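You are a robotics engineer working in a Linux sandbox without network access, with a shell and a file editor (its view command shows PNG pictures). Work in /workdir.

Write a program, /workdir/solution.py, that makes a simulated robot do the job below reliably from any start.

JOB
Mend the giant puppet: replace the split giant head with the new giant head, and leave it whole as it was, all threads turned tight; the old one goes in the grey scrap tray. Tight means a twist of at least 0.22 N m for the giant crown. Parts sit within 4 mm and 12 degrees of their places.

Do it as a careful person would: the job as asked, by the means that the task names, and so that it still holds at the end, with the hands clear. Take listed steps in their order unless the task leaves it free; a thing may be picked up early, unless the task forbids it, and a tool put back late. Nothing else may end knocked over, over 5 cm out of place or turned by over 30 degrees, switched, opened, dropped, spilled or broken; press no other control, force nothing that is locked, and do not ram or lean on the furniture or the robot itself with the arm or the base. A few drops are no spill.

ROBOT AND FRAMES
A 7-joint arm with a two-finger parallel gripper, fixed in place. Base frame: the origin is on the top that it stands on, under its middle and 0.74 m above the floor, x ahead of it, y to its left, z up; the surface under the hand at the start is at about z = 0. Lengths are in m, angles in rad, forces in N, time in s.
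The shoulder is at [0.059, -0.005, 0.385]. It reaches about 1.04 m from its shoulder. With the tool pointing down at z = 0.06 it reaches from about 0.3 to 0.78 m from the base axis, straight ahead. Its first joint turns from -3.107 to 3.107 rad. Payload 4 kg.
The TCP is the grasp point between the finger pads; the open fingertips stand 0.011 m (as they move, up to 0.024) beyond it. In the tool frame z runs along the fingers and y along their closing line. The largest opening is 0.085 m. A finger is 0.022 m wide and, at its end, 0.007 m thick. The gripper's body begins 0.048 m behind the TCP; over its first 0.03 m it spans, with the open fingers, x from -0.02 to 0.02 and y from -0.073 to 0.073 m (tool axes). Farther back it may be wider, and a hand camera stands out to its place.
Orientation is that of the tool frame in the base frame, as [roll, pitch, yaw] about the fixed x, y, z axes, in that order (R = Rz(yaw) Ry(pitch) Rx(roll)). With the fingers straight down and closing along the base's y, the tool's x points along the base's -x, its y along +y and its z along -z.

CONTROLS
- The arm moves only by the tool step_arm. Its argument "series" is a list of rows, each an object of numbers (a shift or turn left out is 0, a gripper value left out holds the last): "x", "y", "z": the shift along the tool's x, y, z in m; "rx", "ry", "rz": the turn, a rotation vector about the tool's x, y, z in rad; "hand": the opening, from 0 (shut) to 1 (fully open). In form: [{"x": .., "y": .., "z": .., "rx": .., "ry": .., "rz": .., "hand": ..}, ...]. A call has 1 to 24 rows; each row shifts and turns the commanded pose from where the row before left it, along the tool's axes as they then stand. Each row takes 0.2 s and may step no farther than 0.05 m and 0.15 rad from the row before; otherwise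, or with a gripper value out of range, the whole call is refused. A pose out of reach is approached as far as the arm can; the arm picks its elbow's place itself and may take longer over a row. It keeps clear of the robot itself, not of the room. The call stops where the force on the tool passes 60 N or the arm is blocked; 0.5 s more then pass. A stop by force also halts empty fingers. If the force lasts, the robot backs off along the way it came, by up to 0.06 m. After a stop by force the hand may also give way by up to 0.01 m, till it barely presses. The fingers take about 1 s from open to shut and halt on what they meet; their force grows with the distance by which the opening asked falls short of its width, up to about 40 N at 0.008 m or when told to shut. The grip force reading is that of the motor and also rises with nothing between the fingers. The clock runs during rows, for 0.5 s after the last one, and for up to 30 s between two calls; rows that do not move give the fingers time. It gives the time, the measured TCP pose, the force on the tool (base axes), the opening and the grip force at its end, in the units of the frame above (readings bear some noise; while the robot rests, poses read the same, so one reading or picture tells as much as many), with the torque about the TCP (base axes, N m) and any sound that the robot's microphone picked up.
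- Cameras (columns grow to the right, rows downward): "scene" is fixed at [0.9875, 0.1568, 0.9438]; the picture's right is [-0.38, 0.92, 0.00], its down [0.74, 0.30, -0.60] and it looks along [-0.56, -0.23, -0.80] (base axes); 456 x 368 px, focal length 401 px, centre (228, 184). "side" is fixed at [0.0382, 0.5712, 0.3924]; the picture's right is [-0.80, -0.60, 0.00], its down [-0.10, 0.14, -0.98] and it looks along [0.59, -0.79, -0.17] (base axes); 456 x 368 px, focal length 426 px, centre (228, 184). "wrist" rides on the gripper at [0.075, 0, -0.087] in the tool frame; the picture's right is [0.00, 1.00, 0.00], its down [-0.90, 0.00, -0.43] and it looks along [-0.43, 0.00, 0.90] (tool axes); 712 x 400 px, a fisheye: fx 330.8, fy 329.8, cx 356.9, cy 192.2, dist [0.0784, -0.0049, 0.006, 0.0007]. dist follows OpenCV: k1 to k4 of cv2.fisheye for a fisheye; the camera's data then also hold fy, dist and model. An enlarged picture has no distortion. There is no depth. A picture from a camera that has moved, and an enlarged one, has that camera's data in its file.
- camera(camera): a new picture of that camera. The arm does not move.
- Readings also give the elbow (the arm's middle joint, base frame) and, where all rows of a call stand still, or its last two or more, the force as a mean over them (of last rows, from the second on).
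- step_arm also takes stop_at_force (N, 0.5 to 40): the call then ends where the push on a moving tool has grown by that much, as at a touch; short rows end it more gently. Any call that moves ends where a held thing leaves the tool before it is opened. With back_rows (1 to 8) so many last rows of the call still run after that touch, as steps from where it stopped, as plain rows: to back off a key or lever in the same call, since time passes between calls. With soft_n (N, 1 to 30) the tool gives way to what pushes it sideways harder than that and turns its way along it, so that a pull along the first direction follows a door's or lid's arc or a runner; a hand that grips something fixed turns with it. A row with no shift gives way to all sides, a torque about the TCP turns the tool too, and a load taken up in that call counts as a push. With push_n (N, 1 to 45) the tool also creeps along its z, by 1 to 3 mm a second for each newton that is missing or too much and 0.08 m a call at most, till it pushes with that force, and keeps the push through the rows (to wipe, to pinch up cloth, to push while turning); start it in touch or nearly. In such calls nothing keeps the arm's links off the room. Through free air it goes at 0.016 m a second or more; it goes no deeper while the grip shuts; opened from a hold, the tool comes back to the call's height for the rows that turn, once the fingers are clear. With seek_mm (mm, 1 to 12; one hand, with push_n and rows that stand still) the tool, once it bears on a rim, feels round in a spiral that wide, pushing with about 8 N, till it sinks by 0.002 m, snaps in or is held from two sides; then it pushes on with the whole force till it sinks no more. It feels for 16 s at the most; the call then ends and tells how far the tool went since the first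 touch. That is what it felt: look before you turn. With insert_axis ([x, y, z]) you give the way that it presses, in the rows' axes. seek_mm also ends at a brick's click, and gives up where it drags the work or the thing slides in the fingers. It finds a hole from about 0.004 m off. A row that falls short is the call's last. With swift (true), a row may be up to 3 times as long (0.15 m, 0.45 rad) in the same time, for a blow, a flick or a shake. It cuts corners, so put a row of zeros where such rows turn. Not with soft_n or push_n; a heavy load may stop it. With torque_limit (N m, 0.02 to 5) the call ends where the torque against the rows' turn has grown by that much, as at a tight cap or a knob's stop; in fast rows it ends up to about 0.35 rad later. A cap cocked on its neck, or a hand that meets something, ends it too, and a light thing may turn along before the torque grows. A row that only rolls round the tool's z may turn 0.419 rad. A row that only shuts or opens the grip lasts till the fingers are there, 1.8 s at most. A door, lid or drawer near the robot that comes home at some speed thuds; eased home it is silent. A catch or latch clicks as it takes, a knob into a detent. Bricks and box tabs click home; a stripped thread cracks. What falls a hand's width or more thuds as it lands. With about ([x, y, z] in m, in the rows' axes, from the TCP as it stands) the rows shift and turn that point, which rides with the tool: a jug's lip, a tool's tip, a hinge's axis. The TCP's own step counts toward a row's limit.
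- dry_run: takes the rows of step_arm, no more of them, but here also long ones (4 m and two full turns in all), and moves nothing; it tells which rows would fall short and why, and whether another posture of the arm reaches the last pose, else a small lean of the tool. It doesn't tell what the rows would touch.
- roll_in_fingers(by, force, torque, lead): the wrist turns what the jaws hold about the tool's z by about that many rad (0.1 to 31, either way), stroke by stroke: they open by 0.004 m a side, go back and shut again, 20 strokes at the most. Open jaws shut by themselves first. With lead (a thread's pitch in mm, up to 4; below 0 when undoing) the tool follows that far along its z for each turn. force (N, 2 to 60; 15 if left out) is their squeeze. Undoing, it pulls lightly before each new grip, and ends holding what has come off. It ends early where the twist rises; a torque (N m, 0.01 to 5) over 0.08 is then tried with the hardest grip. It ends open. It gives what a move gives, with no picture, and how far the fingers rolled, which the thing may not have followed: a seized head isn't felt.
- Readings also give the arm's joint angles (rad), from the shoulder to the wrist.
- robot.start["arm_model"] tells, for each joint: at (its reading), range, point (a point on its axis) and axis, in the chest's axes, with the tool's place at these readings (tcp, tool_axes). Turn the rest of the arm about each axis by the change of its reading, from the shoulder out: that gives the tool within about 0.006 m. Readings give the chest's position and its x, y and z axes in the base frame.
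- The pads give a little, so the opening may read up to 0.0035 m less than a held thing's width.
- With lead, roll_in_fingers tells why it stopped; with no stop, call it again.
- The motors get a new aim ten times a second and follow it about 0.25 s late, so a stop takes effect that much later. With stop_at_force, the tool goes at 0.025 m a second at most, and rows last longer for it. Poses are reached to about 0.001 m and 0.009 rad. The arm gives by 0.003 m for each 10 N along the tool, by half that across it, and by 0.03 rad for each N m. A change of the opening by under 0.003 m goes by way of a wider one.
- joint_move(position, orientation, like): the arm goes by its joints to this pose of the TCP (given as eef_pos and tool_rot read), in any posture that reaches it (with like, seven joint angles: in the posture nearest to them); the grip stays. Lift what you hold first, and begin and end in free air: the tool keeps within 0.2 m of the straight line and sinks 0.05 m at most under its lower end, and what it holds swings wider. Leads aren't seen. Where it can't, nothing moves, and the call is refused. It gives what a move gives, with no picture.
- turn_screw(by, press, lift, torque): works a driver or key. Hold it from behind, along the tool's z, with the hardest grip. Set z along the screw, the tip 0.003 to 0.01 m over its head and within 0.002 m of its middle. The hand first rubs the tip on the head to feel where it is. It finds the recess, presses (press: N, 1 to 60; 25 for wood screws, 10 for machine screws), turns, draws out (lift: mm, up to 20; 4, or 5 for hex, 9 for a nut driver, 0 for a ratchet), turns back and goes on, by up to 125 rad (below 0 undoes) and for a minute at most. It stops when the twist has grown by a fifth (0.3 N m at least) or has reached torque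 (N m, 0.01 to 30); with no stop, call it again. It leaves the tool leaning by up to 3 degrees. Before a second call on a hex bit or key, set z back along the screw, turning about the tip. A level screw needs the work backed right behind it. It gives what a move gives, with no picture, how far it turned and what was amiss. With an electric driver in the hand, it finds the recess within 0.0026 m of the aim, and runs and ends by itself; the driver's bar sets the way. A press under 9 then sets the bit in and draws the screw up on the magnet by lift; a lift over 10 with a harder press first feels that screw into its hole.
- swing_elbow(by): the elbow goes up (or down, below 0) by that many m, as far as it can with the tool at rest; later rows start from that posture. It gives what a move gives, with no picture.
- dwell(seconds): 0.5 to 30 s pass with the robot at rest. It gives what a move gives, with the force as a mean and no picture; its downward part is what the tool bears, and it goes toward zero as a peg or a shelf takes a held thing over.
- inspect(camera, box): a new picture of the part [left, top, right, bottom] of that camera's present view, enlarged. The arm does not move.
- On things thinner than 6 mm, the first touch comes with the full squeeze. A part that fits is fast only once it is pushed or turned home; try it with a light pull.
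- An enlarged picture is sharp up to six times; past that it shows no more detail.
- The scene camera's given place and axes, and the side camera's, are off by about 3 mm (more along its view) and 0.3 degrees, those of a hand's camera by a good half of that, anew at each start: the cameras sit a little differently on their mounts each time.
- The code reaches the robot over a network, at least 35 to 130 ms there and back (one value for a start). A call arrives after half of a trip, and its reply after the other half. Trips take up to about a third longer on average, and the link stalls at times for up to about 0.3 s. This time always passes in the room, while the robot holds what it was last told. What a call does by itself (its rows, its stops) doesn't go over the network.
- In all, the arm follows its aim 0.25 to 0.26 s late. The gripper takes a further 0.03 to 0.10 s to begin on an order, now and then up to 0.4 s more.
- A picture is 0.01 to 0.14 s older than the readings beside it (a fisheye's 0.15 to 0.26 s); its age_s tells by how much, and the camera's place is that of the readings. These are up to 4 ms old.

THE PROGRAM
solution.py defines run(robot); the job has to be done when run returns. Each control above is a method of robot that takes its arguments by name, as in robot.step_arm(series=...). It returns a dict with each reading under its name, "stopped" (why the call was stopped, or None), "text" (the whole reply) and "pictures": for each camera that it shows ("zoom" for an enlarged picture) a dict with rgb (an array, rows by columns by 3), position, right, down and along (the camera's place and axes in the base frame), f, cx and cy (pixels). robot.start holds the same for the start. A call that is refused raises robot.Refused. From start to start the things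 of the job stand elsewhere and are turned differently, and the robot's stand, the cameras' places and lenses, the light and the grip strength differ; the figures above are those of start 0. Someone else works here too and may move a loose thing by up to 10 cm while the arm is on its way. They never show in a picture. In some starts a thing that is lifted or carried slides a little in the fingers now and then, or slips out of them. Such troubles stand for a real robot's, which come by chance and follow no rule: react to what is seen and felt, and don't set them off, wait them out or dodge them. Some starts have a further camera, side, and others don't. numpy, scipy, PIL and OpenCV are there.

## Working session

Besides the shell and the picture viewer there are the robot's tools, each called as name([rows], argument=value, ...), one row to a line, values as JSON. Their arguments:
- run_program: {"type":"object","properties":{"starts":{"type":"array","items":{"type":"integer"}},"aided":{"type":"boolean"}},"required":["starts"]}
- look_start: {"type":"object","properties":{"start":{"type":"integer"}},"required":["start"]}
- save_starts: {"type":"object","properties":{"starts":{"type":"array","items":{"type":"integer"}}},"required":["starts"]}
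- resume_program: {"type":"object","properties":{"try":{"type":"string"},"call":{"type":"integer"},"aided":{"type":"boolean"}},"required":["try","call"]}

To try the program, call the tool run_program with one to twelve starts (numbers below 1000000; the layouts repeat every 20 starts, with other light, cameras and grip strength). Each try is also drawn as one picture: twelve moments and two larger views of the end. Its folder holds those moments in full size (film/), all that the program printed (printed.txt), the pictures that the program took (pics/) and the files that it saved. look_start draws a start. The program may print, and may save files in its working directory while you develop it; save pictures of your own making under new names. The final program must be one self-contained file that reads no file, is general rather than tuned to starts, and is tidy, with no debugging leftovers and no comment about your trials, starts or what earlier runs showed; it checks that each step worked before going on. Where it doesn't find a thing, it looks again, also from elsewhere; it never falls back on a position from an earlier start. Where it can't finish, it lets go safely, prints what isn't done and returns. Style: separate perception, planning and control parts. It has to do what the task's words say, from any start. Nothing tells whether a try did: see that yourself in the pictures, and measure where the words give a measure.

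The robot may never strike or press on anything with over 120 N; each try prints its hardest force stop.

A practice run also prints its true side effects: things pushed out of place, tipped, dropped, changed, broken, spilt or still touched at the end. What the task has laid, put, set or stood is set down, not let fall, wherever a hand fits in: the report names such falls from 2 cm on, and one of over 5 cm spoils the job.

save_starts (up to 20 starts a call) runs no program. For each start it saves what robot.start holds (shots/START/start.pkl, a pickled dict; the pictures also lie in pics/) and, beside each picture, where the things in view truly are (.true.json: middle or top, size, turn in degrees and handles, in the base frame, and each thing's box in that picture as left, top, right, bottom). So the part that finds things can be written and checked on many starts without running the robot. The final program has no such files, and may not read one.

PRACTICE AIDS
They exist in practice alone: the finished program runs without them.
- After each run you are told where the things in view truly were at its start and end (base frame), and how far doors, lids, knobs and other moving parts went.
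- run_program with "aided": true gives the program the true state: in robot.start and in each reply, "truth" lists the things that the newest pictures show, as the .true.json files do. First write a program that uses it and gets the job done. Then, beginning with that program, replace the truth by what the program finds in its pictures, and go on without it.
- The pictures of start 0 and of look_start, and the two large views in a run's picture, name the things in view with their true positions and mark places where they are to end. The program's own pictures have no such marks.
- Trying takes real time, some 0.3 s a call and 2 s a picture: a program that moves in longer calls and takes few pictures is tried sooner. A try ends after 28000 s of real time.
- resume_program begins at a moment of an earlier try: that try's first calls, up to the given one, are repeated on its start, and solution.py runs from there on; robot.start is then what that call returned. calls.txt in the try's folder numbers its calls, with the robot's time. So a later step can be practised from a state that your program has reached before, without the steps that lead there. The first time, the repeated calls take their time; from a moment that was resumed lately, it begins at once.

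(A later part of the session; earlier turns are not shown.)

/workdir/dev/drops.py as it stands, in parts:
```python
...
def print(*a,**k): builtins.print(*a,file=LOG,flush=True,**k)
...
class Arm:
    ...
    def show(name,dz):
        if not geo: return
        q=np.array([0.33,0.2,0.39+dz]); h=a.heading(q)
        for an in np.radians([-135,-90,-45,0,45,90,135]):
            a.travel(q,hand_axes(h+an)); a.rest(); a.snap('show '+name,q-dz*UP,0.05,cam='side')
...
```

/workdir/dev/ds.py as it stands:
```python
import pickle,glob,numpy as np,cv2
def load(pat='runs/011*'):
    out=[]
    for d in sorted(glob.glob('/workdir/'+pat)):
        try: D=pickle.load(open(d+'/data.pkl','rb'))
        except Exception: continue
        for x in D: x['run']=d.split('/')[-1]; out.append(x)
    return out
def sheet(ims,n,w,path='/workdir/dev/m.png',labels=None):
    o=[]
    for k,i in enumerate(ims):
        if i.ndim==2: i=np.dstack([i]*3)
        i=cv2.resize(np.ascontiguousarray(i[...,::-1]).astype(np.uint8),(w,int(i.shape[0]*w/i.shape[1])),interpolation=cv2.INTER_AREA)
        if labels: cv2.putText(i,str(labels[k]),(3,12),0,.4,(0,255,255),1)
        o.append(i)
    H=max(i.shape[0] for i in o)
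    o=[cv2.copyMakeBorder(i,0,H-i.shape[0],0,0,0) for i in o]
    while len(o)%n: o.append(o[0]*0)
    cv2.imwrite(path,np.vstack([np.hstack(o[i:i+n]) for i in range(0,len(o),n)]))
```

```bash
cd /workdir; grep -v "^  [0-9]* \(step_arm\|joint_move\)" runs/013_start0/log.txt | cut -c1-900; grep "step_arm" runs/013_start0/log.txt | cut -c1-330 | tail -8; cd dev; python - <<'E'
from ds import *
D=load('runs/013*')
sheet([d['zoom']['rgb'] for d in D],2,800)
E
```

```text
{'at': [-0.25063, 0.00908, 0.07889, 1.52402, -0.0007, 1.60867, -2.8119], 'range': [[-3.05433, 3.05433], [-2.19911, 2.19911], [-3.05433, 3.05433], [0.03491, 2.53073], [-3.05433, 3.05433], [-2.04204, 2.04204], [-3.05433, 3.05433]], 'point': [[0.06, 0.0, -0.1283], [0.0587, -0.0052, 0.0], [0.0589, -0.0119, 0.2104], [0.0628, -0.0063, 0.4208], [0.262, -0.0677, 0.4287], [0.3622, -0.1017, 0.4327], [0.3622, -0.1016, 0.2652]], 'axis': [[0.0, 0.0, 1.0], [0.248, 0.9688, 0.0], [-0.0087, 0.0022, -1.0], [0.3236, 0.9462, -0.0007], [-0.9455, 0.3233, -0.0378], [0.3236, 0.9462, 0.0001], [0.0, -0.0001, 1.0]], 'slides': [False, False, False, False, False, False, False], 'tcp': [0.3622, -0.1015, 0.1232], 'tool_axes': [[-1.0, -0.0002, 0.0], [-0.0002, 1.0, 0.0001], [0.0, 0.0001, -1.0]]}
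dict_keys(['stopped', 'text', 'clock', 'eef_pos', 'tool_rot', 'wrist_force', 'ft_torque', 'width', 'gripper_force', 'joint angles', 'elbow', 'chest position', 'chest axes', 'truth', 'pictures', 'arm_model'])
{'stopped': None, 'text': 'every row is in reach', 'every row is in reach': '', 'truth': [{'name': 'new giant head', 'centre': [0.43, 0.019, 0.036], 'size': [0.052, 0.068, 0.072], 'yaw': -143.0, 'tilt': 0, 'foot_top_z': [0.0, 0.072]}, {'name': 'giant crown', 'centre': [0.493, -0.147, 0.208], 'size': [0.044, 0.044, 0.048], 'yaw': 171.0, 'tilt': 0, 'foot_top_z': [0.184, 0.232]}, {'name': 'split giant head', 'centre': [0.494, -0.143, 0.148], 'size': [0.052, 0.068, 0.072], 'yaw': 171.0, 'tilt': 0, 'foot_top_z': [0.112, 0.184]}, {'name': 'grey scrap tray', 'top': [0.744, -0.198, 0.004], 'size': [0.156, 0.126], 'yaw': 171.0}], 'pictures': {}}
{'stopped': None, 'text': 'would fall short: row 2, 3 (row 2: joint 4 at its end (1 is at the shoulder); short by 0.29 m and 0.0 rad; another posture of the arm reaches the last pose)', 'would fall short': 'row 2, 3 (row 2: joint 4 at its end (1 is at the shoulder); short by 0.29 m and 0.0 rad; another posture of the arm reaches the last pose)', 'truth': [{'name': 'new giant head', 'centre': [0.43, 0.019, 0.036], 'size': [0.052, 0.068, 0.072], 'yaw': -143.0, 'tilt': 0, 'foot_top_z': [0.0, 0.072]}, {'name': 'giant crown', 'centre': [0.493, -0.147, 0.208], 'size': [0.044, 0.044, 0.048], 'yaw': 171.0, 'tilt': 0, 'foot_top_z': [0.184, 0.232]}, {'name': 'split giant head', 'centre': [0.494, -0.143, 0.148], 'size': [0.052, 0.068, 0.072], 'yaw': 171.0, 'tilt': 0, 'foot_top_z': [0.112, 0.184]}, {'name': 'grey scrap tray', 'top': [0.744, -0.198, 0.004], 'size': [0.156, 0.126], 'yaw': 171.0}], 'pi
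{'stopped': None, 'text': 'would fall short: row 3 (row 3: joint 4 at its end (1 is at the shoulder); short by 0.07 m and 0.0 rad; no clear posture reaches the last pose from here; it does with the tool turned by [-0.087, 0.244, 0.0] rad about the base axes)', 'would fall short': 'row 3 (row 3: joint 4 at its end (1 is at the shoulder); short by 0.07 m and 0.0 rad; no clear posture reaches the last pose from here; it does with the tool turned by [-0.087, 0.244, 0.0] rad about the base axes)', 'truth': [{'name': 'new giant head', 'centre': [0.43, 0.019, 0.036], 'size': [0.052, 0.068, 0.072], 'yaw': -143.0, 'tilt': 0, 'foot_top_z': [0.0, 0.072]}, {'name': 'giant crown', 'centre': [0.493, -0.147, 0.208], 'size': [0.044, 0.044, 0.048], 'yaw': 171.0, 'tilt': 0, 'foot_top_z': [0.184, 0.232]}, {'name': 'split giant head', 'centre': [0.494, -0.143, 0.148], 'size': [0.052, 0.068, 0.072], 'yaw': 1
CASE 0.35 0 -0.6 reach 0.53 err 0.001 0.0 [0.319, 0.798, 0.047, 1.567, -0.017, 1.377, 0.033] [0.3478, 0.0902, 0.6759] | every row is in reach
CASE 0.35 0 1.05 reach 0.09 err 0.096 0.38 [-0.23, 0.117, -0.539, 2.529, -0.305, -0.171, 0.332] [0.1021, -0.0135, 0.8023] | would fall short: row 2 (row 2: joint 4 at its end (1 is at the shoulder); short by 0.0 m and 0.628 rad; no clear posture reaches the last pose from h
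CASE 0.35 0.8 -0.6 reach 0.49 err 0.002 0.01 [0.492, 0.742, -0.086, 1.703, 0.358, 1.262, 0.314] [0.3119, 0.1297, 0.6981] | every row is in reach
CASE 0.35 0.8 1.05 reach 0.25 err 0.001 0.0 [-1.306, 1.283, -1.065, 2.475, 0.48, -0.054, 1.286] [0.1553, -0.389, 0.5106] | every row is in reach
CASE 0.35 1.6 -0.6 reach 0.39 err 0.001 0.0 [0.201, 0.778, -0.826, 2.039, 1.059, 1.307, 0.204] [0.3489, 0.0523, 0.6888] | every row is in reach
CASE 0.35 1.6 1.05 reach 0.45 err 0.001 0.0 [-1.026, 1.391, -1.22, 1.829, 0.305, 1.026, 1.724] [0.2637, -0.3598, 0.4675] | every row is in reach
CASE 0.35 2.2 -0.6 reach 0.29 err 0.001 0.0 [0.161, 0.693, -0.906, 2.36, 1.421, 1.148, 0.337] [0.322, 0.0344, 0.7125] | every row is in reach
CASE 0.35 2.2 1.05 reach 0.55 err 0.001 0.0 [-0.649, 1.405, -1.176, 1.436, 0.33, 1.567, 1.988] [0.3868, -0.2545, 0.4571] | every row is in reach
CASE 0.5 0 -0.6 reach 0.68 err 0.002 0.0 [0.11, 1.185, -0.565, 0.805, 0.412, 1.848, -0.223] [0.4482, 0.0355, 0.5476] | every row is in reach
CASE 0.5 0 1.05 reach 0.23 err 0.009 0.04 [-0.529, 1.637, -1.503, 2.531, 2.67, 1.689, -1.627] [0.4192, -0.2218, 0.3627] | every row is in reach
CASE 0.5 0.8 -0.6 reach 0.64 err 0.002 0.0 [0.166, 1.166, -0.852, 1.042, 0.922, 1.833, 0.168] [0.4404, 0.0572, 0.5557] | every row is in reach
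CASE 0.5 0.8 1.05 reach 0.37 err 0.001 0.0 [-1.0, 1.372, -1.201, 2.098, 1.248, 0.105, 0.349] [0.2742, -0.3519, 0.4734] | every row is in reach
CASE 0.5 1.6 -0.6 reach 0.53 err 0.001 0.0 [0.133, 1.028, -0.941, 1.546, 1.236, 1.578, 0.494] [0.4178, 0.0388, 0.6053] | every row is in reach
CASE 0.5 1.6 1.05 reach 0.58 err 0.001 0.0 [-0.735, 1.655, -1.562, 1.34, 0.609, 1.316, 1.456] [0.3614, -0.2922, 0.3548] | every row is in reach
CASE 0.5 2.2 -0.6 reach 0.43 err 0.001 0.0 [-0.007, 0.948, -1.04, 1.915, 1.525, 1.36, 0.737] [0.3987, -0.0097, 0.6344] | every row is in reach
CASE 0.5 2.2 1.05 reach 0.69 err 0.001 0.0 [-0.302, 1.618, -1.511, 0.684, 0.607, 1.993, 1.932] [0.4579, -0.1353, 0.3699] | every row is in reach
CASE 0.62 0 -0.6 reach 0.80 err 0.067 0.16 [0.267, 1.241, -0.188, 0.3, 0.169, 2.049, -0.028] [0.4431, 0.1001, 0.5214] | would fall short: row 2 (row 2: joint 4, 6 at its end (1 is at the shoulder); short by 0.001 m and 0.244 rad; no clear posture reaches the last pose f
CASE 0.62 0 1.05 reach 0.35 err 0.002 0.0 [0.283, 0.841, -0.01, 2.189, 0.005, -0.942, 0.007] [0.3582, 0.0818, 0.6663] | every row is in reach
CASE 0.62 0.8 -0.6 reach 0.76 err 0.035 0.12 [0.433, 1.332, 0.003, 0.199, 0.311, 2.046, 0.656] [0.4325, 0.1699, 0.4839] | would fall short: row 2 (row 2: joint 4, 6 at its end (1 is at the shoulder); short by 0.0 m and 0.087 rad; no clear posture reaches the last pose fro
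CASE 0.62 0.8 1.05 reach 0.47 err 0.0 0.0 [-0.723, 1.285, -1.061, 1.738, -0.232, 0.194, 1.682] [0.3557, -0.2694, 0.5086] | every row is in reach
CASE 0.62 1.6 -0.6 reach 0.64 err 0.0 0.0 [0.522, 1.025, -0.106, 1.042, 0.689, 1.325, 1.056] [0.3746, 0.1758, 0.6028] | every row is in reach
CASE 0.62 1.6 1.05 reach 0.68 err 0.001 0.01 [-0.291, 1.356, -0.597, 0.764, -0.38, 1.506, 2.021] [0.4491, -0.1202, 0.4766] | every row is in reach
CASE 0.62 2.2 -0.6 reach 0.54 err 0.001 0.0 [0.478, 0.82, -0.131, 1.522, 0.965, 0.822, 1.253] [0.3323, 0.136, 0.6764] | every row is in reach
  16 step_arm [0.4284, 0.1082, 0.2883] [-0.234, 0.119, -0.541, 2.529, -0.305, -0.171, 0.332] 0.0854 out of reach, approached as far as the arm can: row 6 (row 6: joint 4 at its end (1 is at the shoulder); short by 0.006 m and 0.017 rad)
  51 step_arm [0.5354, 0.1414, 0.2089] [-0.531, 1.639, -1.503, 2.531, 2.67, 1.688, -1.627] 0.0854 out of reach, approached as far as the arm can: row 9 (row 9: joint 4 at its end (1 is at the shoulder); short by 0.01 m and 0.035 rad)
  81 step_arm [0.6135, 0.1661, 0.2538] [0.269, 1.243, -0.19, 0.298, 0.171, 2.051, -0.028] 0.0854 out of reach, approached as far as the arm can: row 9 (row 9: joint 6 at its end (1 is at the shoulder); short by 0.011 m and 0.052 rad)
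  90 step_arm [0.6326, 0.1727, 0.2292] [0.435, 1.333, 0.003, 0.195, 0.311, 2.047, 0.658] 0.0854 out of reach, approached as far as the arm can: row 10 (row 10: joint 6 at its end (1 is at the shoulder); short by 0.007 m and 0.017 rad)
  111 step_arm [0.6332, 0.1727, 0.2281] [-0.068, 1.471, -0.518, 0.194, -0.276, 2.037, 2.056] 0.0854 out of reach, approached as far as the arm can: row 24 (row 24: joint 6 at its end (1 is at the shoulder); short by 0.01 m and 0.087 rad)
```

View /workdir/dev/m.png

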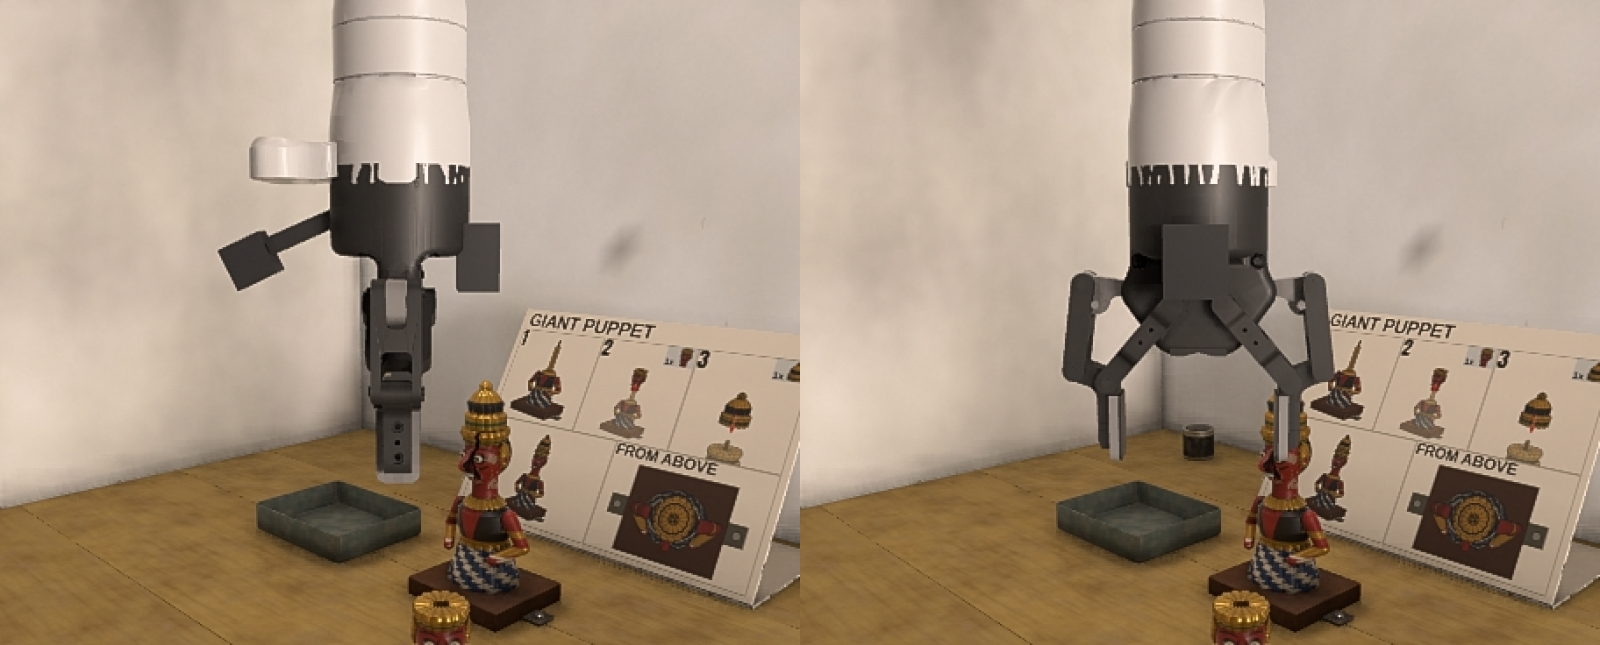

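Create /workdir/dev/main.py:
```python
"""Mend the giant puppet: crown off, split head into the tray, new head on, crown screwed tight.

Perception fits painted shape models to pictures of the wrist camera. Planning chooses grips,
places and paths over a height map of the table. Control turns base-frame poses into arm calls.
The job at the end strings them together and checks every step.
"""
from collections import namedtuple
from functools import lru_cache

import cv2
import numpy as np
from scipy.spatial.transform import Rotation


class Mishap(Exception):
    """A step went wrong and is worth another try."""


class Impossible(Exception):
    """A step can't be done as things stand."""


# ======================================================================================
# Geometry
# ======================================================================================

MM = 0.001
UP = np.array([0.0, 0.0, 1.0])


def norm(v):
    return np.linalg.norm(v, axis=-1)


def wrap(angle):
    return (angle + np.pi) % (2 * np.pi) - np.pi


def level(angle):
    return np.array([np.cos(angle), np.sin(angle), 0.0])


def bearing(v):
    return np.arctan2(v[1], v[0])


def turn(rotvec):
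    return Rotation.from_rotvec(rotvec).as_matrix()


def rotvec(R):
    return Rotation.from_matrix(R).as_rotvec()


class Pose:
    """A rigid placement. Call it to map points; multiply two to chain them."""

    def __init__(self, p, R=np.eye(3)):
        self.p, self.R = np.array(p, float), R

    def __call__(self, points):
        return np.asarray(points) @ self.R.T + self.p

    def __mul__(self, other):
        return Pose(self(other.p), self.R @ other.R)

    def inverse(self):
        return Pose(-self.p @ self.R, self.R.T)

    def raised(self, dz):
        return Pose(self.p + dz * UP, self.R)

    def backed(self, distance):
        return Pose(self.p - distance * self.R[:, 2], self.R)

    def turned(self, vector, about):
        R = turn(vector)
        return Pose(about + R @ (self.p - about), R @ self.R)

    @property
    def tilt(self):
        return np.arccos(np.clip(self.R[2, 2], -1, 1))


def hand_pose(p, yaw, lean=0.0):
    """Fingers down, the camera toward yaw; a positive lean points the fingers that way too."""
    return Pose(p, turn(yaw * UP) @ np.diag([1.0, -1.0, -1.0]) @ turn([0, lean, 0]))


def hand_yaw(hand):
    return np.arctan2(hand.R[0, 1], -hand.R[1, 1])


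# ======================================================================================
# Perception: models of the things (mm; z along their axis, x toward the nose)
# ======================================================================================

TABLE, GOLD, RED, BLACK, GREEN, WHITE, BROWN, BLUE, GREY, BORE, NOTHING = range(11)

# Heights on the puppet (m): where head and crown sit, and the tips of the post and its stud.
HEAD_SEAT, CROWN_SEAT, POST_TOP, THREAD_START, STUD_TOP = 0.112, 0.184, 0.180, 0.188, 0.198
PLATE_TOP, TRAY_FLOOR = 0.019, 0.004
PITCH = 0.001


def lathe(step, profile, flutes=0, depth=0.0):
    """Rows of (point, normal, paint) on a turned surface; profile holds (radius, z, paint)."""
    pieces = []
    for (r0, z0, _), (r1, z1, paint) in zip(profile, profile[1:]):
        length = np.hypot(r1 - r0, z1 - z0)
        count = int(length / step) + 1
        grid = np.meshgrid((np.arange(count) + 0.5) / count, np.arange(0, 2 * np.pi, step / max(r0, r1)))
        t, a = (g.ravel() for g in grid)
        r = (r0 + (r1 - r0) * t) * (1 - depth * (1 - abs(np.sin(flutes * a / 2))))
        out, up, one = (z1 - z0) / length, (r0 - r1) / length, np.ones_like(a)
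        pieces.append(np.c_[r * np.cos(a), r * np.sin(a), z0 + (z1 - z0) * t,
                            out * np.cos(a), out * np.sin(a), up * one, paint * one])
    return np.vstack(pieces)


def egg(step, centre, radii, paint, pitch=0.0):
    count = int(14 * max(radii) * np.median(radii) / step ** 2) + 8
    z = 1 - (2 * np.arange(count) + 1) / count
    a = np.arange(count) * np.pi * (3 - 5 ** 0.5)
    ball = np.c_[np.sqrt(1 - z * z) * np.cos(a), np.sqrt(1 - z * z) * np.sin(a), z]
    R, normals = turn([0, np.radians(pitch), 0]), ball / radii
    return np.c_[(ball * radii) @ R.T + centre, (normals / norm(normals)[:, None]) @ R.T, np.full(count, paint)]


def block(step, corner, opposite, paint=NOTHING):
    low, high = np.minimum(corner, opposite), np.maximum(corner, opposite)
    faces = []
    for axis in range(3):
        for side, place in ((-1, low[axis]), (1, high[axis])):
            ticks = [np.linspace(a, b, int((b - a) / step) + 2) for a, b in zip(low, high)]
            ticks[axis] = [place]
            points = np.stack(np.meshgrid(*ticks), -1).reshape(-1, 3)
            faces.append(np.c_[points, np.tile(np.r_[side * np.eye(3)[axis], paint], (len(points), 1))])
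    return np.vstack(faces)


def head_surface(step):
    ring = lathe(step / 1.06, [(20.3, 57.5, GOLD), (23.1, 60, GOLD), (23.1, 61.9, GREEN), (25.8, 68.3, GOLD),
                               (24.4, 72, GOLD), (0, 72, GOLD)], flutes=16, depth=0.05)
    ring[:, :2] *= 1.055, 0.95
    parts = [ring,
             lathe(step, [(0, 0, RED), (13.6, 0, RED), (12.9, 11, RED), (13.4, 22, RED)]),  # neck
             egg(step, (0.1, 0, 43.1), (24.1, 21, 27.5), RED),                              # face
             egg(step, (8.8, 0, 27.5), (14.2, 13.5, 11.2), RED),                            # chin
             egg(step, (-7.2, 0, 44.2), (22.1, 21.4, 24.3), BLACK),                         # hair
             egg(step, (26.5, 0, 44.2), (11.5, 4.9, 4.4), RED, pitch=52),                   # nose
             egg(step, (31.9, 0, 37.8), (5.5, 5.6, 5.7), RED),
             egg(step, (21.5, 0, 27.3), (3.5, 10, 3.5), BLACK),                             # mouth
             egg(step, (24.8, 0, 27), (2, 9, 1.8), WHITE)]
    for side in (-1, 1):
        parts += [egg(step, (-3.3, 22 * side, 46.8), (7.3, 3.3, 12.2), GOLD),               # ear
                  egg(step, (18, 9.2 * side, 45.2), (5.7, 6.2, 5.7), BLACK),                # eye
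                  egg(step, (21.5, 9.8 * side, 45.2), (3, 4.2, 4), WHITE)]
    outside = np.vstack(parts)
    bore = block(step, (-6, -6, 0), (6, 6, 72), BORE) * [1, 1, 1, -1, -1, -1, 1]
    return np.vstack([outside[abs(outside[:, :2]).max(1) > 6], bore[bore[:, 5] == 0]])


def crown_surface(step):
    return lathe(step, [(3, 8, BORE), (3, 0, BORE), (20.5, 0, GOLD), (21, 5.3, GOLD), (21, 8.3, GREEN),
                        (21.7, 12.9, GOLD), (17.8, 15.9, GOLD), (17.6, 18, GOLD), (18.5, 24.2, BLACK),
                        (16.5, 28.1, BLACK), (10.5, 35.3, GOLD), (6, 39, GOLD), (6.6, 43.2, GOLD),
                        (3, 47.3, GOLD), (0, 48, GOLD)])


def body_surface(step):
    parts = [block(step, (-51.6, -61.5, 0), (51.6, 61.5, 19), BROWN),
             lathe(step, [(37, 19, BLUE), (31, 35, BLUE), (24, 55, BLUE), (24, 60, GOLD), (25, 88, BLACK),
                          (19, 102, BLACK), (20, 105, GOLD), (12, 112, GOLD), (0, 112, GOLD)]),
             block(step, (-6, -6, 112), (6, 6, 179), TABLE),
             lathe(step, [(3, 179, GOLD), (3, 198, GOLD), (0, 198, GOLD)])]
    for side in (-1, 1):
        parts += [block(step, (-11, 62 * side, 0), (11, 82 * side, 5), WHITE),
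                  egg(step, (0, 38 * side, 86), (9, 17, 10), RED)]
    return np.vstack(parts)


def puppet_surface(step):
    head, crown = head_surface(step), crown_surface(step)
    head[:, 2] += HEAD_SEAT / MM
    crown[:, 2] += CROWN_SEAT / MM
    return np.vstack([body_surface(step), head, crown])


def tray_surface(step):
    parts = [block(step, (-85, -70, 0), (85, 70, 4), GREY)]
    for side in (-1, 1):
        parts += [block(step, (-85, 63 * side, 0), (85, 70 * side, 35), GREY),
                  block(step, (78 * side, -70, 0), (85 * side, 70, 35), GREY)]
    return np.vstack(parts)


class Shape:
    """A painted surface, a ball that holds it, its telling paints and the ways it can rest."""

    def __init__(self, surface, centre, radius, paints, rests):
        self.surface, self.paints = surface, list(paints)
        self.centre, self.radius = np.array(centre) * MM, radius * MM
        self.rests = [Rotation.from_euler('ZYZ', [yaw, tilt, spin], degrees=True).as_matrix()
                      for tilt, yaws, spins in rests for yaw in yaws for spin in spins]

    @lru_cache(None)
    def cloud(self, grade):
        """Points, normals and paints, about 2 ** (grade / 2) mm apart."""
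        rows = self.surface(2 ** (grade / 2))
        return (rows[:, :3] * MM).astype(np.float32), rows[:, 3:6].astype(np.float32), rows[:, 6].astype(np.uint8)

    @property
    def points(self):
        return self.cloud(3)[0]

    def resting(self, R, place, floor):
        """The pose with these axes whose centre is over place and whose lowest point is on floor."""
        return Pose(np.r_[place[:2] - (R @ self.centre)[:2], floor - (self.points @ R[2]).min()], R)


ROUND = range(0, 360, 15)
HEAD = Shape(head_surface, (2, 0, 38), 44, (GOLD, RED), [(0, ROUND, [0]), (180, ROUND, [0]), (85, ROUND, ROUND[::2])])
CROWN = Shape(crown_surface, (0, 0, 20), 31, (GOLD,), [(0, [0], [0]), (104, ROUND, [0]), (123, ROUND, [0])])
BODY = Shape(body_surface, (0, 0, 70), 130, (BROWN,), [])
PUPPET = Shape(puppet_surface, (0, 0, 90), 145, (BROWN,), [(0, ROUND, [0])])
TRAY = Shape(tray_surface, (0, 0, 17), 112, (GREY,), [(0, range(0, 180, 10), [0])])


@lru_cache(None)
def gripper_blocks(opening):
    """Point sets in the tool frame that enclose palm and fingers at an opening (whole mm)."""
    half, tip = opening / 2, 25 - 14 * (opening / 85) ** 3
    corners = [((-20, -45, -110), (20, 45, -56))]
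    for side in (-1, 1):
        corners += [((-11.5, side * half, tip - 40), (11.5, side * (half + 9), tip)),
                    ((-9, side * (half + 4), tip - 45), (9, side * (half + 16), tip - 5)),
                    ((-18, side * (half + 3), tip - 110), (18, side * (half + 29), tip - 40))]
    return [block(9, *pair)[:, :3] * MM for pair in corners]


@lru_cache(None)
def hand_points(opening):
    """Points on the whole hand with its camera and wrist, in the tool frame."""
    housing = [block(14, (36, -18, -125), (97, 18, -84)), block(14, (36, -46, -172), (80, 46, -144)),
               block(14, (-56, -18, -126), (-30, 18, -85)),
               lathe(14, [(40, -104, NOTHING), (40, -220, NOTHING), (50, -270, NOTHING), (55, -360, NOTHING)])]
    return np.vstack(gripper_blocks(opening) + [np.vstack(housing)[:, :3] * MM])


# ======================================================================================
# Perception: pictures
# ======================================================================================

# Mean and spread of each paint's redness, blueness and lightness, relative to the table.
TONES = np.array([[(0.00, 0.00, -0.15), (0.025, 0.05, 0.40)],
                  [(0.00, -0.34, -0.40), (0.04, 0.13, 0.55)],
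                  [(0.70, 0.30, -1.00), (0.20, 0.16, 0.45)],
                  [(0.02, 0.30, -1.25), (0.05, 0.18, 0.30)],
                  [(-0.35, 0.00, -0.55), (0.14, 0.20, 0.50)],
                  [(0.00, 0.43, 0.05), (0.045, 0.10, 0.40)],
                  [(0.20, 0.24, -0.93), (0.04, 0.07, 0.30)],
                  [(-0.12, 0.75, -0.55), (0.12, 0.22, 0.45)],
                  [(-0.105, 0.40, -0.40), (0.03, 0.06, 0.40)],
                  [(0.05, -0.45, -1.45), (0.09, 0.40, 0.40)]], np.float32)

# How far a pixel of the first look also speaks for the second paint (shade, glints, patterns).
LOOKALIKES = {(BORE, GOLD): 0.5, (BORE, BLACK): 0.5, (BLACK, BORE): 0.7, (RED, BORE): 0.4, (GOLD, BORE): 0.4,
              (WHITE, BLUE): 0.7, (BLUE, GREY): 0.5, (WHITE, GREY): 0.2, (BROWN, RED): 0.3}


def tones(rgb):
    r, g, b = np.moveaxis(np.log(np.asarray(rgb, np.float32) + 6), -1, 0)
    return np.stack([r - g + 0.28 * (b - g), b - g, g], -1)


def paint_odds(tone):
    """For each pixel, how likely each paint is."""
    misfit = (((tone[..., None, :] - TONES[:, 0]) / TONES[:, 1]) ** 2).sum(-1)
    likelihood = (1 + misfit / 8) ** -5.5 / TONES[:, 1].prod(1) ** 0.7
    share = np.eye(NOTHING, dtype=np.float32)
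    for pair, amount in LOOKALIKES.items():
        share[pair] = amount
    return likelihood / likelihood.sum(-1, keepdims=True) @ share


def table_tone(rgb, earlier=None):
    """The tone of the wooden top. Its hue stays as in an earlier picture; the exposure doesn't."""
    tone = tones(cv2.resize(rgb, None, fx=0.25, fy=0.25, interpolation=cv2.INTER_AREA)).reshape(-1, 3)
    guess = np.median(tone[tone[:, 1] < np.percentile(tone[:, 1], 30)], 0) if earlier is None else earlier
    wood = np.median(tone[np.argsort(norm((tone - guess)[:, :2]))[:len(tone) // 6]], 0)
    return wood if earlier is None else np.float32([*earlier[:2], wood[2]])


class Picture:
    """Pixels and their camera, pinhole or fisheye."""

    def __init__(self, data, shift):
        self.rgb = data['rgb'].astype(np.float32)
        self.size = np.array(self.rgb.shape[1::-1])
        self.pose = Pose(data['position'] + shift, np.column_stack([data['right'], data['down'], data['along']]))
        self.f = np.array([data['f'], data.get('fy', data['f'])])
        self.centre = np.array([data['cx'], data['cy']]) - 0.5
        self.lens = [*data['dist'][::-1], 1] if data.get('model') == 'fisheye' else None

    def project(self, points):
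        q = (points - self.pose.p) @ self.pose.R
        if self.lens is None:
            return self.centre + self.f * q[..., :2] / np.maximum(q[..., 2:], 1e-6)
        r = np.maximum(norm(q[..., :2]), 1e-9)
        angle = np.arctan2(r, q[..., 2])
        return self.centre + self.f * q[..., :2] * (angle * np.polyval(self.lens, angle ** 2) / r)[..., None]

    def ray(self, pixel):
        q = (np.asarray(pixel, float) - self.centre) / self.f
        if self.lens is not None:
            angle = r = max(norm(q), 1e-9)
            for _ in range(8):
                angle = r / np.polyval(self.lens, angle ** 2)
            q = q * np.tan(angle) / r
        return self.pose.R @ np.r_[q, 1]

    def sample(self, points, f):
        """Colours toward a grid of points as a camera of focal length f would see them."""
        pixels = self.project(points).astype(np.float32)
        rgb = cv2.GaussianBlur(self.rgb, (0, 0), 0.4 * self.f[0] / f) if self.f[0] > 1.3 * f else self.rgb
        inside = ((pixels >= 0) & (pixels <= self.size - 1)).all(-1)
        return cv2.remap(rgb, pixels, None, cv2.INTER_LINEAR, borderMode=cv2.BORDER_REPLICATE), inside

    def silhouette(self, points, margin=0.0):
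        """The mask of the convex outline of some points, widened by a margin (m)."""
        mask = np.zeros(self.rgb.shape[:2], np.uint8)
        points = points[(points - self.pose.p) @ self.pose.R[:, 2] > 0]
        if len(points):
            hull = cv2.convexHull(np.rint(self.project(points)).astype(np.int32))
            cv2.fillConvexPoly(mask, hull, 1)
            cv2.polylines(mask, [hull], True, 1, 1 + int(2 * margin * self.f[0] / norm(points - self.pose.p).mean()))
        return mask > 0

    def read(self, mask, points, outside):
        """The values of a mask where the points show."""
        pixels = self.project(points).astype(np.float32)
        return cv2.remap(mask.astype(np.uint8), pixels, None, cv2.INTER_NEAREST, borderValue=outside)


class Shot:
    """A wide picture, perhaps an enlarged part of it, the table's tone and the pixels that are hidden."""

    def __init__(self, wide, table, hidden, zoom=None):
        self.wide, self.table, self.hidden, self.zoom = wide, table, hidden, zoom
        self.odds = paint_odds(tones(cv2.GaussianBlur(wide.rgb, (0, 0), 0.8)) - table)


class Window:
    """A square pinhole view of the space around a point, cut from a shot."""

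    def __init__(self, shot, target, radius, size):
        eye = shot.wide.pose
        distance = norm(target - eye.p)
        along = (target - eye.p) / distance
        right = np.cross(eye.R[:, 1], along)
        right /= norm(right)
        self.pose = Pose(eye.p, np.column_stack([right, np.cross(along, right), along]))
        self.size, self.pixel = size, 2 * radius / size
        self.f, self.middle = distance / self.pixel, (size - 1) / 2
        points = self.lift(np.dstack(np.meshgrid(range(size), range(size))), 1.0)
        self.rgb, inside = shot.wide.sample(points, self.f)
        self.valid = inside & (shot.wide.read(shot.hidden, points, 1) == 0)
        if shot.zoom:
            rgb, inside = shot.zoom.sample(points, self.f)
            if inside.any():
                self.rgb[inside] = rgb[inside] * self.rgb[inside].mean() / rgb[inside].mean()
        self.tone = tones(self.rgb) - shot.table
        self.odds = paint_odds(self.tone)

    def project(self, points):
        q = (points - self.pose.p) @ self.pose.R
        return self.middle + self.f * q[..., :2] / q[..., 2:]

    def lift(self, pixels, depth):
        flat = (pixels - self.middle) / self.f
        return self.pose(np.concatenate([flat, np.ones_like(flat[..., :1])], -1) * depth)

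    def render(self, shape, pose):
        """The paint and the depth that each pixel would show."""
        points, normals, paints = shape.cloud(int(np.floor(2 * np.log2(0.71 * self.pixel / MM))))
        seen = self.pose.inverse() * pose
        facing = np.flatnonzero(np.einsum('ij,ij->i', normals, seen.inverse().p.astype(np.float32) - points) > 0)
        q = points[facing] @ seen.R.T.astype(np.float32) + seen.p.astype(np.float32)
        u, v = np.rint(self.middle + self.f * q[:, :2] / np.maximum(q[:, 2:], 1e-3)).astype(np.int64).T
        inside = (u >= 0) & (u < self.size) & (v >= 0) & (v < self.size) & (q[:, 2] > 0)
        nearest = np.full(self.size ** 2, 900000 * 16 + NOTHING)
        np.minimum.at(nearest, (v * self.size + u)[inside], ((q[:, 2] * 1e5).astype(np.int64) * 16 + paints[facing])[inside])
        depth, paint = np.divmod(nearest.reshape(self.size, self.size), 16)
        return paint.astype(np.uint8), depth * 1e-5

    def borders(self, shape, pose):
        """Where the model's paints meet: rows of point, outward picture normal, paint within, paint without."""
        paint, depth = self.render(shape, pose)
        paint = cv2.medianBlur(paint, 3)
        rows = [np.zeros((0, 7))]
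        for k in np.unique(paint[paint != NOTHING]):
            region = (paint == k).astype(np.float32)
            soft = cv2.GaussianBlur(region, (0, 0), 1.3)
            slope = np.dstack([cv2.Sobel(soft, -1, 1, 0), cv2.Sobel(soft, -1, 0, 1)]) / 8
            v, u = np.nonzero((region > cv2.erode(region, None)) & (norm(slope) > 0.12) & (depth < 9))
            steep = norm(slope[v, u])[:, None]
            normal = -slope[v, u] / steep
            pixels = np.c_[u, v] + normal * np.clip((soft[v, u, None] - 0.5) / steep, 0, 1)
            u_out, v_out = np.clip(np.rint(pixels + 1.5 * normal), 0, self.size - 1).astype(int).T
            other, drop = paint[v_out, u_out], depth[v_out, u_out] - depth[v, u]
            pixels -= 0.3 * normal * (drop > 0.003)[:, None]    # drawn points swell an outline a little
            found = np.c_[self.lift(pixels, depth[v, u, None]), normal, np.full(len(u), k), other]
            rows.append(found[(other != k) & (drop > -0.003)])
        return np.vstack(rows)

    def evidence(self, borders, steps):
        """How well each border fits the picture at each of the steps (half pixels) along its normal."""
        span = np.arange(steps[0] - 3, steps[-1] + 3.1, 0.5)
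        pixels = (self.project(borders[:, :3])[:, None] + borders[:, None, 3:5] * span[:, None]).astype(np.float32)
        tone = cv2.remap(self.tone, pixels, None, cv2.INTER_LINEAR)
        valid = cv2.remap(self.valid.astype(np.float32), pixels, None, cv2.INTER_LINEAR) > 0.99
        u, v = np.moveaxis(np.clip(np.rint(pixels), 0, self.size - 1).astype(int), -1, 0)
        within, without = borders[:, 5:6].astype(int), borders[:, 6:7].astype(int)
        inner = self.odds[v, u, within]
        outer = np.where(without == NOTHING, 1 - inner, self.odds[v, u, without % NOTHING])

        def at(values, shift):
            return values[:, 6 + shift:6 + shift + len(steps)]

        contrast = norm((at(tone, 1) - at(tone, -1)) * (2.0, 1.5, 1.0)) ** 2
        paints = (0.1 + np.maximum(at(inner, -3), at(inner, -6))) * (0.1 + np.maximum(at(outer, 3), at(outer, 6)))
        return contrast / (contrast.max(1, keepdims=True) + 0.0025) * paints * (at(valid, -3) & at(valid, 3))


# ======================================================================================
# Perception: fitting models to pictures
# ======================================================================================

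Match = namedtuple('Match', 'pose quality alone')

# How far a first guess may be off: along (m) and about (rad) the base axes.
FREE = (0.006, 0.006, 0.006, 0.15, 0.15, 0.15)
STANDING = (0.01, 0.01, 0.0005, 0.001, 0.001, 0.2)
LYING = (0.01, 0.01, 0.004, 0.15, 0.15, 0.2)
SHIFTED = (0.006, 0.006, 0.006, 0.0001, 0.0001, 0.0001)


def refine(window, shape, pose, slack, reach):
    """Moves a pose till the model's borders lie on those of the picture, from up to reach pixels away."""
    start, prior = pose, np.diag(1 / np.square(slack))
    steps = np.arange(-reach, reach + 0.1, 0.5)
    for blur in np.maximum(reach * 0.6 * 0.55 ** np.arange(3), 1.2):
        centre, borders = pose(shape.centre), window.borders(shape, pose)
        if not len(borders):
            break
        evidence = window.evidence(borders, steps)
        q, normal = (borders[:, :3] - window.pose.p) @ window.pose.R, borders[:, 3:5]
        pull = (np.c_[normal, -(normal * q[:, :2]).sum(1) / q[:, 2]] * window.f / q[:, 2:]) @ window.pose.R.T
        J = np.c_[pull, np.cross(borders[:, :3] - centre, pull)]
        so_far, change = np.r_[centre - start(shape.centre), rotvec(pose.R @ start.R.T)], np.zeros(6)
        for sigma in np.geomspace(blur, max(blur / 2.5, 0.8), 12):
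            near = evidence * np.exp(-0.5 * ((steps - (J @ change)[:, None]) / sigma) ** 2)
            mass = near.sum(1) + 1e-9
            weight = mass / (mass + 0.3) / (4 * sigma ** 2 + 16)
            change = np.linalg.solve(J.T @ (J * weight[:, None]) + prior, J.T @ (weight * (near @ steps) / mass) - prior @ so_far)
        pose = pose.turned(change[3:], centre)
        pose.p += change[:3]
    return pose


def rim(paint):
    body = (paint != NOTHING).astype(np.uint8)
    return cv2.dilate(body, np.ones((7, 7))) > cv2.dilate(body, np.ones((3, 3)))


def judge(window, shape, pose):
    """How well all the paints agree (quality), and how little of the like is left over around it (alone)."""
    paint, _ = window.render(shape, pose)
    around = rim(paint) & window.valid
    if (window.valid & (paint != NOTHING)).sum() < 0.5 * (paint != NOTHING).sum() or not around.any():
        return Match(pose, 0.0, 0.0)
    logs, weights = [np.log(0.01)], [1e-6]
    for k in np.unique(paint[paint != NOTHING]):
        core = (cv2.erode((paint == k).astype(np.uint8), None) > 0) & window.valid
        if core.any():
            logs.append(np.log(0.02 + window.odds[core, k].mean()))
            weights.append(core.sum() ** 0.7)
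    alone = 1 - min(window.odds[around][:, list({GOLD, RED, *shape.paints})].sum(-1).mean(), 1)
    return Match(pose, np.exp(np.average(logs, weights=weights)), alone)


def track(shot, shape, guess, slack, fine=True):
    """The match of a shape that is within about a centimetre of a guess."""
    window = Window(shot, guess(shape.centre), 1.35 * shape.radius, 100)
    pose = refine(window, shape, guess, slack, 8)
    if fine:
        close = Window(shot, pose(shape.centre), 1.2 * shape.radius, min(int(2.4 * shape.radius / 0.000501), 240))
        pose = refine(close, shape, pose, slack, 5)
    return judge(window, shape, pose)


def search(shot, shape, place, floor, rests=None):
    """The best match of a shape that rests on floor within about its radius of place, in any way."""
    target = np.r_[place[:2], floor + shape.centre[2]]
    window, pad = Window(shot, target, 1.9 * shape.radius, 72), 14
    gain = [(2 * window.odds[..., k] - 0.8) * window.valid for k in range(NOTHING)]
    stray = window.odds[..., list({GOLD, RED, *shape.paints})].sum(-1) * window.valid
    guesses = []
    for R in rests or shape.rests:
        pose = shape.resting(R, target, floor)
        paint = window.render(shape, pose)[0][pad:-pad, pad:-pad]
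        score = -cv2.matchTemplate(stray, rim(paint).astype(np.float32), cv2.TM_CCORR)
        for k in np.unique(paint[paint != NOTHING]):
            score += cv2.matchTemplate(gain[k], (paint == k).astype(np.float32), cv2.TM_CCORR)
        _, best, _, corner = cv2.minMaxLoc(score)
        centre, eye = pose(shape.centre), window.pose.p
        ray = window.lift(window.project(centre) + np.subtract(corner, pad), 1.0) - eye
        guesses.append((best, Pose(pose.p + eye + ray * (centre[2] - eye[2]) / ray[2] - centre, R)))
    guesses.sort(key=lambda guess: -guess[0])
    matches = [track(shot, shape, pose, STANDING if abs(pose.R[2, 2]) > 0.99 else LYING, fine=False)
               for score, pose in guesses[:4] if score > 0]
    return max(matches, key=lambda m: m.quality * m.alone, default=Match(None, 0.0, 0.0))


def patches(shot, shape):
    """Rough places on the table where the picture shows about enough of a shape's paints."""
    picture = shot.wide
    mask = ((shot.odds[..., shape.paints].sum(-1) > 0.6) & ~shot.hidden).astype(np.uint8)
    mask = cv2.morphologyEx(cv2.morphologyEx(mask, cv2.MORPH_OPEN, np.ones((2, 2))), cv2.MORPH_CLOSE, np.ones((7, 7)))
    _, _, stats, middles = cv2.connectedComponentsWithStats(mask)
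    places = []
    for area, middle in sorted(zip(stats[1:, cv2.CC_STAT_AREA], middles[1:]), key=lambda patch: -patch[0]):
        ray = picture.ray(middle)
        if ray[2] > -0.3 * norm(ray):
            continue
        place = picture.pose.p + ray * (0.03 - picture.pose.p[2]) / ray[2]
        share = area * (norm(place - picture.pose.p) / picture.f[0] / shape.radius) ** 2
        if 0.05 < share < 6 and all(norm(place - other) > 0.5 * shape.radius for other in places):
            window = Window(shot, place, 1.6 * shape.radius, 24)
            around = window.valid & (np.hypot(*(np.indices(window.valid.shape) - window.middle)) > 9)
            if around.any() and window.odds[around][:, [TABLE, GREY, BROWN]].sum(-1).mean() > 0.5:
                places.append(place)
    return places


class Camera:
    """The wrist camera, with what has been learnt about its colour cast and its place on the hand."""

    def __init__(self, robot, arm):
        self.robot, self.arm = robot, arm
        self.table, self.offset = None, np.zeros(3)

    def shoot(self, covers=(), target=None, radius=0.0):
        """A shot, enlarged around target; the gripper and the given point sets count as hiding what is behind."""
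        self.arm.rest()
        hand = self.arm.pose
        data = self.robot.camera(camera='wrist')['pictures']['wrist']
        wide, zoom = Picture(data, hand.R @ self.offset), None
        self.table = table_tone(data['rgb'], self.table)
        hidden = np.any([wide.silhouette(hand(points), 0.0005) for points in gripper_blocks(round(self.arm.width / MM))]
                        + [wide.silhouette(points, 0.004) for points in covers], 0)
        if target is not None:
            middle, half = wide.project(target), wide.f[0] * radius / norm(target - wide.pose.p)
            low, high = np.clip([middle - half, middle + half], 0, wide.size).astype(int)
            if (high - low).min() > 12:
                data = self.robot.inspect(camera='wrist', box=[*low.tolist(), *high.tolist()])['pictures']['zoom']
                zoom = Picture(data, hand.R @ self.offset)
        return Shot(wide, self.table, hidden, zoom)

    def calibrate(self, sightings, height):
        """Learns the camera's offset from (hand, seen place) pairs of one point of known height; returns the point."""
        A = np.vstack([np.c_[np.eye(3)[:, :2], -hand.R] for hand, _ in sightings])
        b = np.concatenate([place - height * UP for _, place in sightings])
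        solution = np.linalg.lstsq(A, b, rcond=None)[0]
        if abs(A @ solution - b).max() > 0.003 or norm(solution[2:]) > 0.015:
            raise Mishap('the views of the crown disagree')
        self.offset = self.offset + solution[2:]
        return np.r_[solution[:2], height]


class Thing:
    """One thing of the job and where it was last seen (None while that isn't known)."""

    def __init__(self, name, shape):
        self.name, self.shape, self.pose = name, shape, None

    @property
    def centre(self):
        return self.pose(self.shape.centre)

    @property
    def points(self):
        return self.pose(self.shape.points)


class Ground:
    """A height map of what else stands about: space is free where the table was seen through it."""

    CELL, CORNER, CELLS = 0.005, np.array([-0.3, -0.9]), (280, 360)
    TALL, SMALL = 0.3, 0.06

    def __init__(self):
        self.places = np.dstack([np.moveaxis(np.indices(self.CELLS), 0, -1) * self.CELL + self.CORNER, np.zeros(self.CELLS)])
        self.height = np.full(self.CELLS, np.nan, np.float32)

    def cells(self, points):
        index = np.rint((points[..., :2] - self.CORNER) / self.CELL).astype(int)
        return tuple(np.moveaxis(np.clip(index, 0, np.subtract(self.CELLS, 1)), -1, 0))

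    def update(self, shot, known):
        """Takes in a shot; the known point sets are no part of the map."""
        clear, taken, unseen = range(3)
        state = cv2.morphologyEx((shot.odds[..., TABLE] < 0.4).astype(np.uint8), cv2.MORPH_OPEN, np.ones((6, 6)))
        for points in known:
            state[shot.wide.silhouette(points, 0.008)] = clear
        state[cv2.dilate(shot.hidden.astype(np.uint8), np.ones((13, 13))) > 0] = unseen
        ceiling = np.full(self.CELLS, self.TALL, np.float32)
        for z in np.linspace(0.24, 0, 13):
            if z < shot.wide.pose.p[2] - 0.05:
                ceiling[shot.wide.read(state, self.places + z * UP, unseen) == clear] = z
        ground = shot.wide.read(state, self.places, unseen)
        height = np.where(np.isnan(self.height) & (ground == unseen), np.nan, np.fmin(self.height, ceiling))
        self.height = np.where(ground == taken, np.maximum(height, np.minimum(ceiling, self.SMALL)), height)

    def relief(self, things, margin):
        """The map with the given things drawn in, everything widened by a margin."""
        height = np.nan_to_num(self.height, nan=self.SMALL)
        for thing in things:
            height[self.cells(thing.points)] = 0
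        for thing in things:
            np.maximum.at(height, self.cells(thing.points), thing.points[:, 2])
        return cv2.dilate(height, cv2.getStructuringElement(cv2.MORPH_ELLIPSE, (2 * round(margin / self.CELL) + 1,) * 2))

    def clearance(self, relief, points):
        return (points[:, 2] - relief[self.cells(points)]).min()

    def room(self, things):
        """For each cell, how far the bare table reaches around it."""
        return cv2.distanceTransform((self.relief(things, 0) < 0.002).astype(np.uint8), cv2.DIST_L2, 5) * self.CELL


# ======================================================================================
# Planning
# ======================================================================================

HOVER = 0.07                                # the hand looks from this far before it closes in
OPENING = {HEAD: 0.078, CROWN: 0.068}       # with room on both sides of the part
CROWN_GRIP = 0.0245                         # the TCP over the foot of a standing crown
WRIST = 0.3095                              # from the TCP back to the wrist joint


def standing(pose):
    return pose.tilt < 0.35


def grips(thing, heading):
    """Ways to take a part, as (cost, hand pose). The closing line is level and crosses the part's axis."""
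    pose, is_head = thing.pose, thing.shape is HEAD
    twelve = np.arange(12) * np.pi / 6
    leans, ways = np.arange(-5, 9) * 0.15, []
    if standing(pose):
        leans = np.arange(-4, 5) * 0.15
        for k, angle in enumerate(twelve):
            if not is_head:
                ways.append((0, heading + angle, CROWN_GRIP, 0))
            elif k % 6 == 0:                                                # over the ears
                ways.append((0, bearing(pose.R[:, 0]) + angle, 0.060, 0))
            else:                                                           # by the ring, clear of the nose
                ways.append((1, bearing(pose.R[:, 0]) + angle, 0.075, 0))
    elif pose.tilt > np.pi - 0.35:                                          # upside down, by the neck
        ways = [(0, heading + angle, 0.010, 0.010) for angle in twelve]
    else:                                                                   # lying, by the ring or the band
        ways = [(30 * back, bearing(pose.R[:, 2]) + side, 0.066 if is_head else 0.016, back)
                for side in (0, np.pi) for back in (0.004, 0.008, 0.012)]
    return [(cost, hand_pose(pose([0, 0, height]), yaw, lean).backed(back))
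            for cost, yaw, height, back in ways for lean in leans]


def tipped(R, tilt):
    """These axes with z brought to the given tilt by the shortest way."""
    hinge = level(bearing(R[:, 2]) + np.pi / 2)
    return turn(hinge * (tilt - Pose(np.zeros(3), R).tilt)) @ R


class Planner:
    """Chooses grips, places and paths that are in reach and clear of everything known."""

    def __init__(self, arm, ground, things):
        self.arm, self.ground, self.things = arm, ground, things

    def others(self, thing):
        return [other for other in self.things if other is not thing and other.pose]

    def heading(self, p):
        return bearing(p - self.arm.shoulder)

    def twist(self, hand):
        """How far the hand is turned from facing away from the base."""
        return wrap(hand_yaw(hand) - self.heading(hand.p))

    def strain(self, hand):
        """How awkward a pose and the look from behind it are for the arm; infinite if out of reach."""
        reach = norm(hand([(0, 0, -WRIST), (0, 0, -WRIST - HOVER)]) - self.arm.shoulder)
        twist, lean = abs(self.twist(hand)), np.pi - hand.tilt
        if twist > 2.25 or lean > 1.25 or reach.min() < 0.255 or reach.max() > 0.715:
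            return np.inf
        return 0.15 * twist ** 2 + lean ** 2 * (1 + twist) + 20 * max(0.29 - reach.min(), reach.max() - 0.68, 0)

    def is_clear(self, hand, shape, relief):
        """Whether the hand has room at this pose, open and shut, and on its way in."""
        wide, shut = hand_points(round(OPENING[shape] / MM)), hand_points(round(OPENING[shape] / MM) - 26)
        forearm = hand([0, 0, -WRIST]) + [0.13 * level(a) for a in range(7)]
        points = np.vstack([hand(shut), forearm] + [hand.backed(HOVER * k / 3)(wide) for k in range(4)])
        return self.ground.clearance(relief, points) > 0.0015

    def choose(self, thing, targets, hands, max_lean=np.inf):
        """The easiest (hand, target) among (cost, hand) that hold the thing as it stands and (cost, target)."""
        reliefs = [self.ground.relief(self.others(thing), margin) for margin in (0.005, 0.02)]
        options = []
        for cost, hand in hands:
            cost += self.strain(hand)
            if cost < np.inf and self.is_clear(hand, thing.shape, reliefs[0]):
                cost += 0.5 * (not self.is_clear(hand, thing.shape, reliefs[1]))
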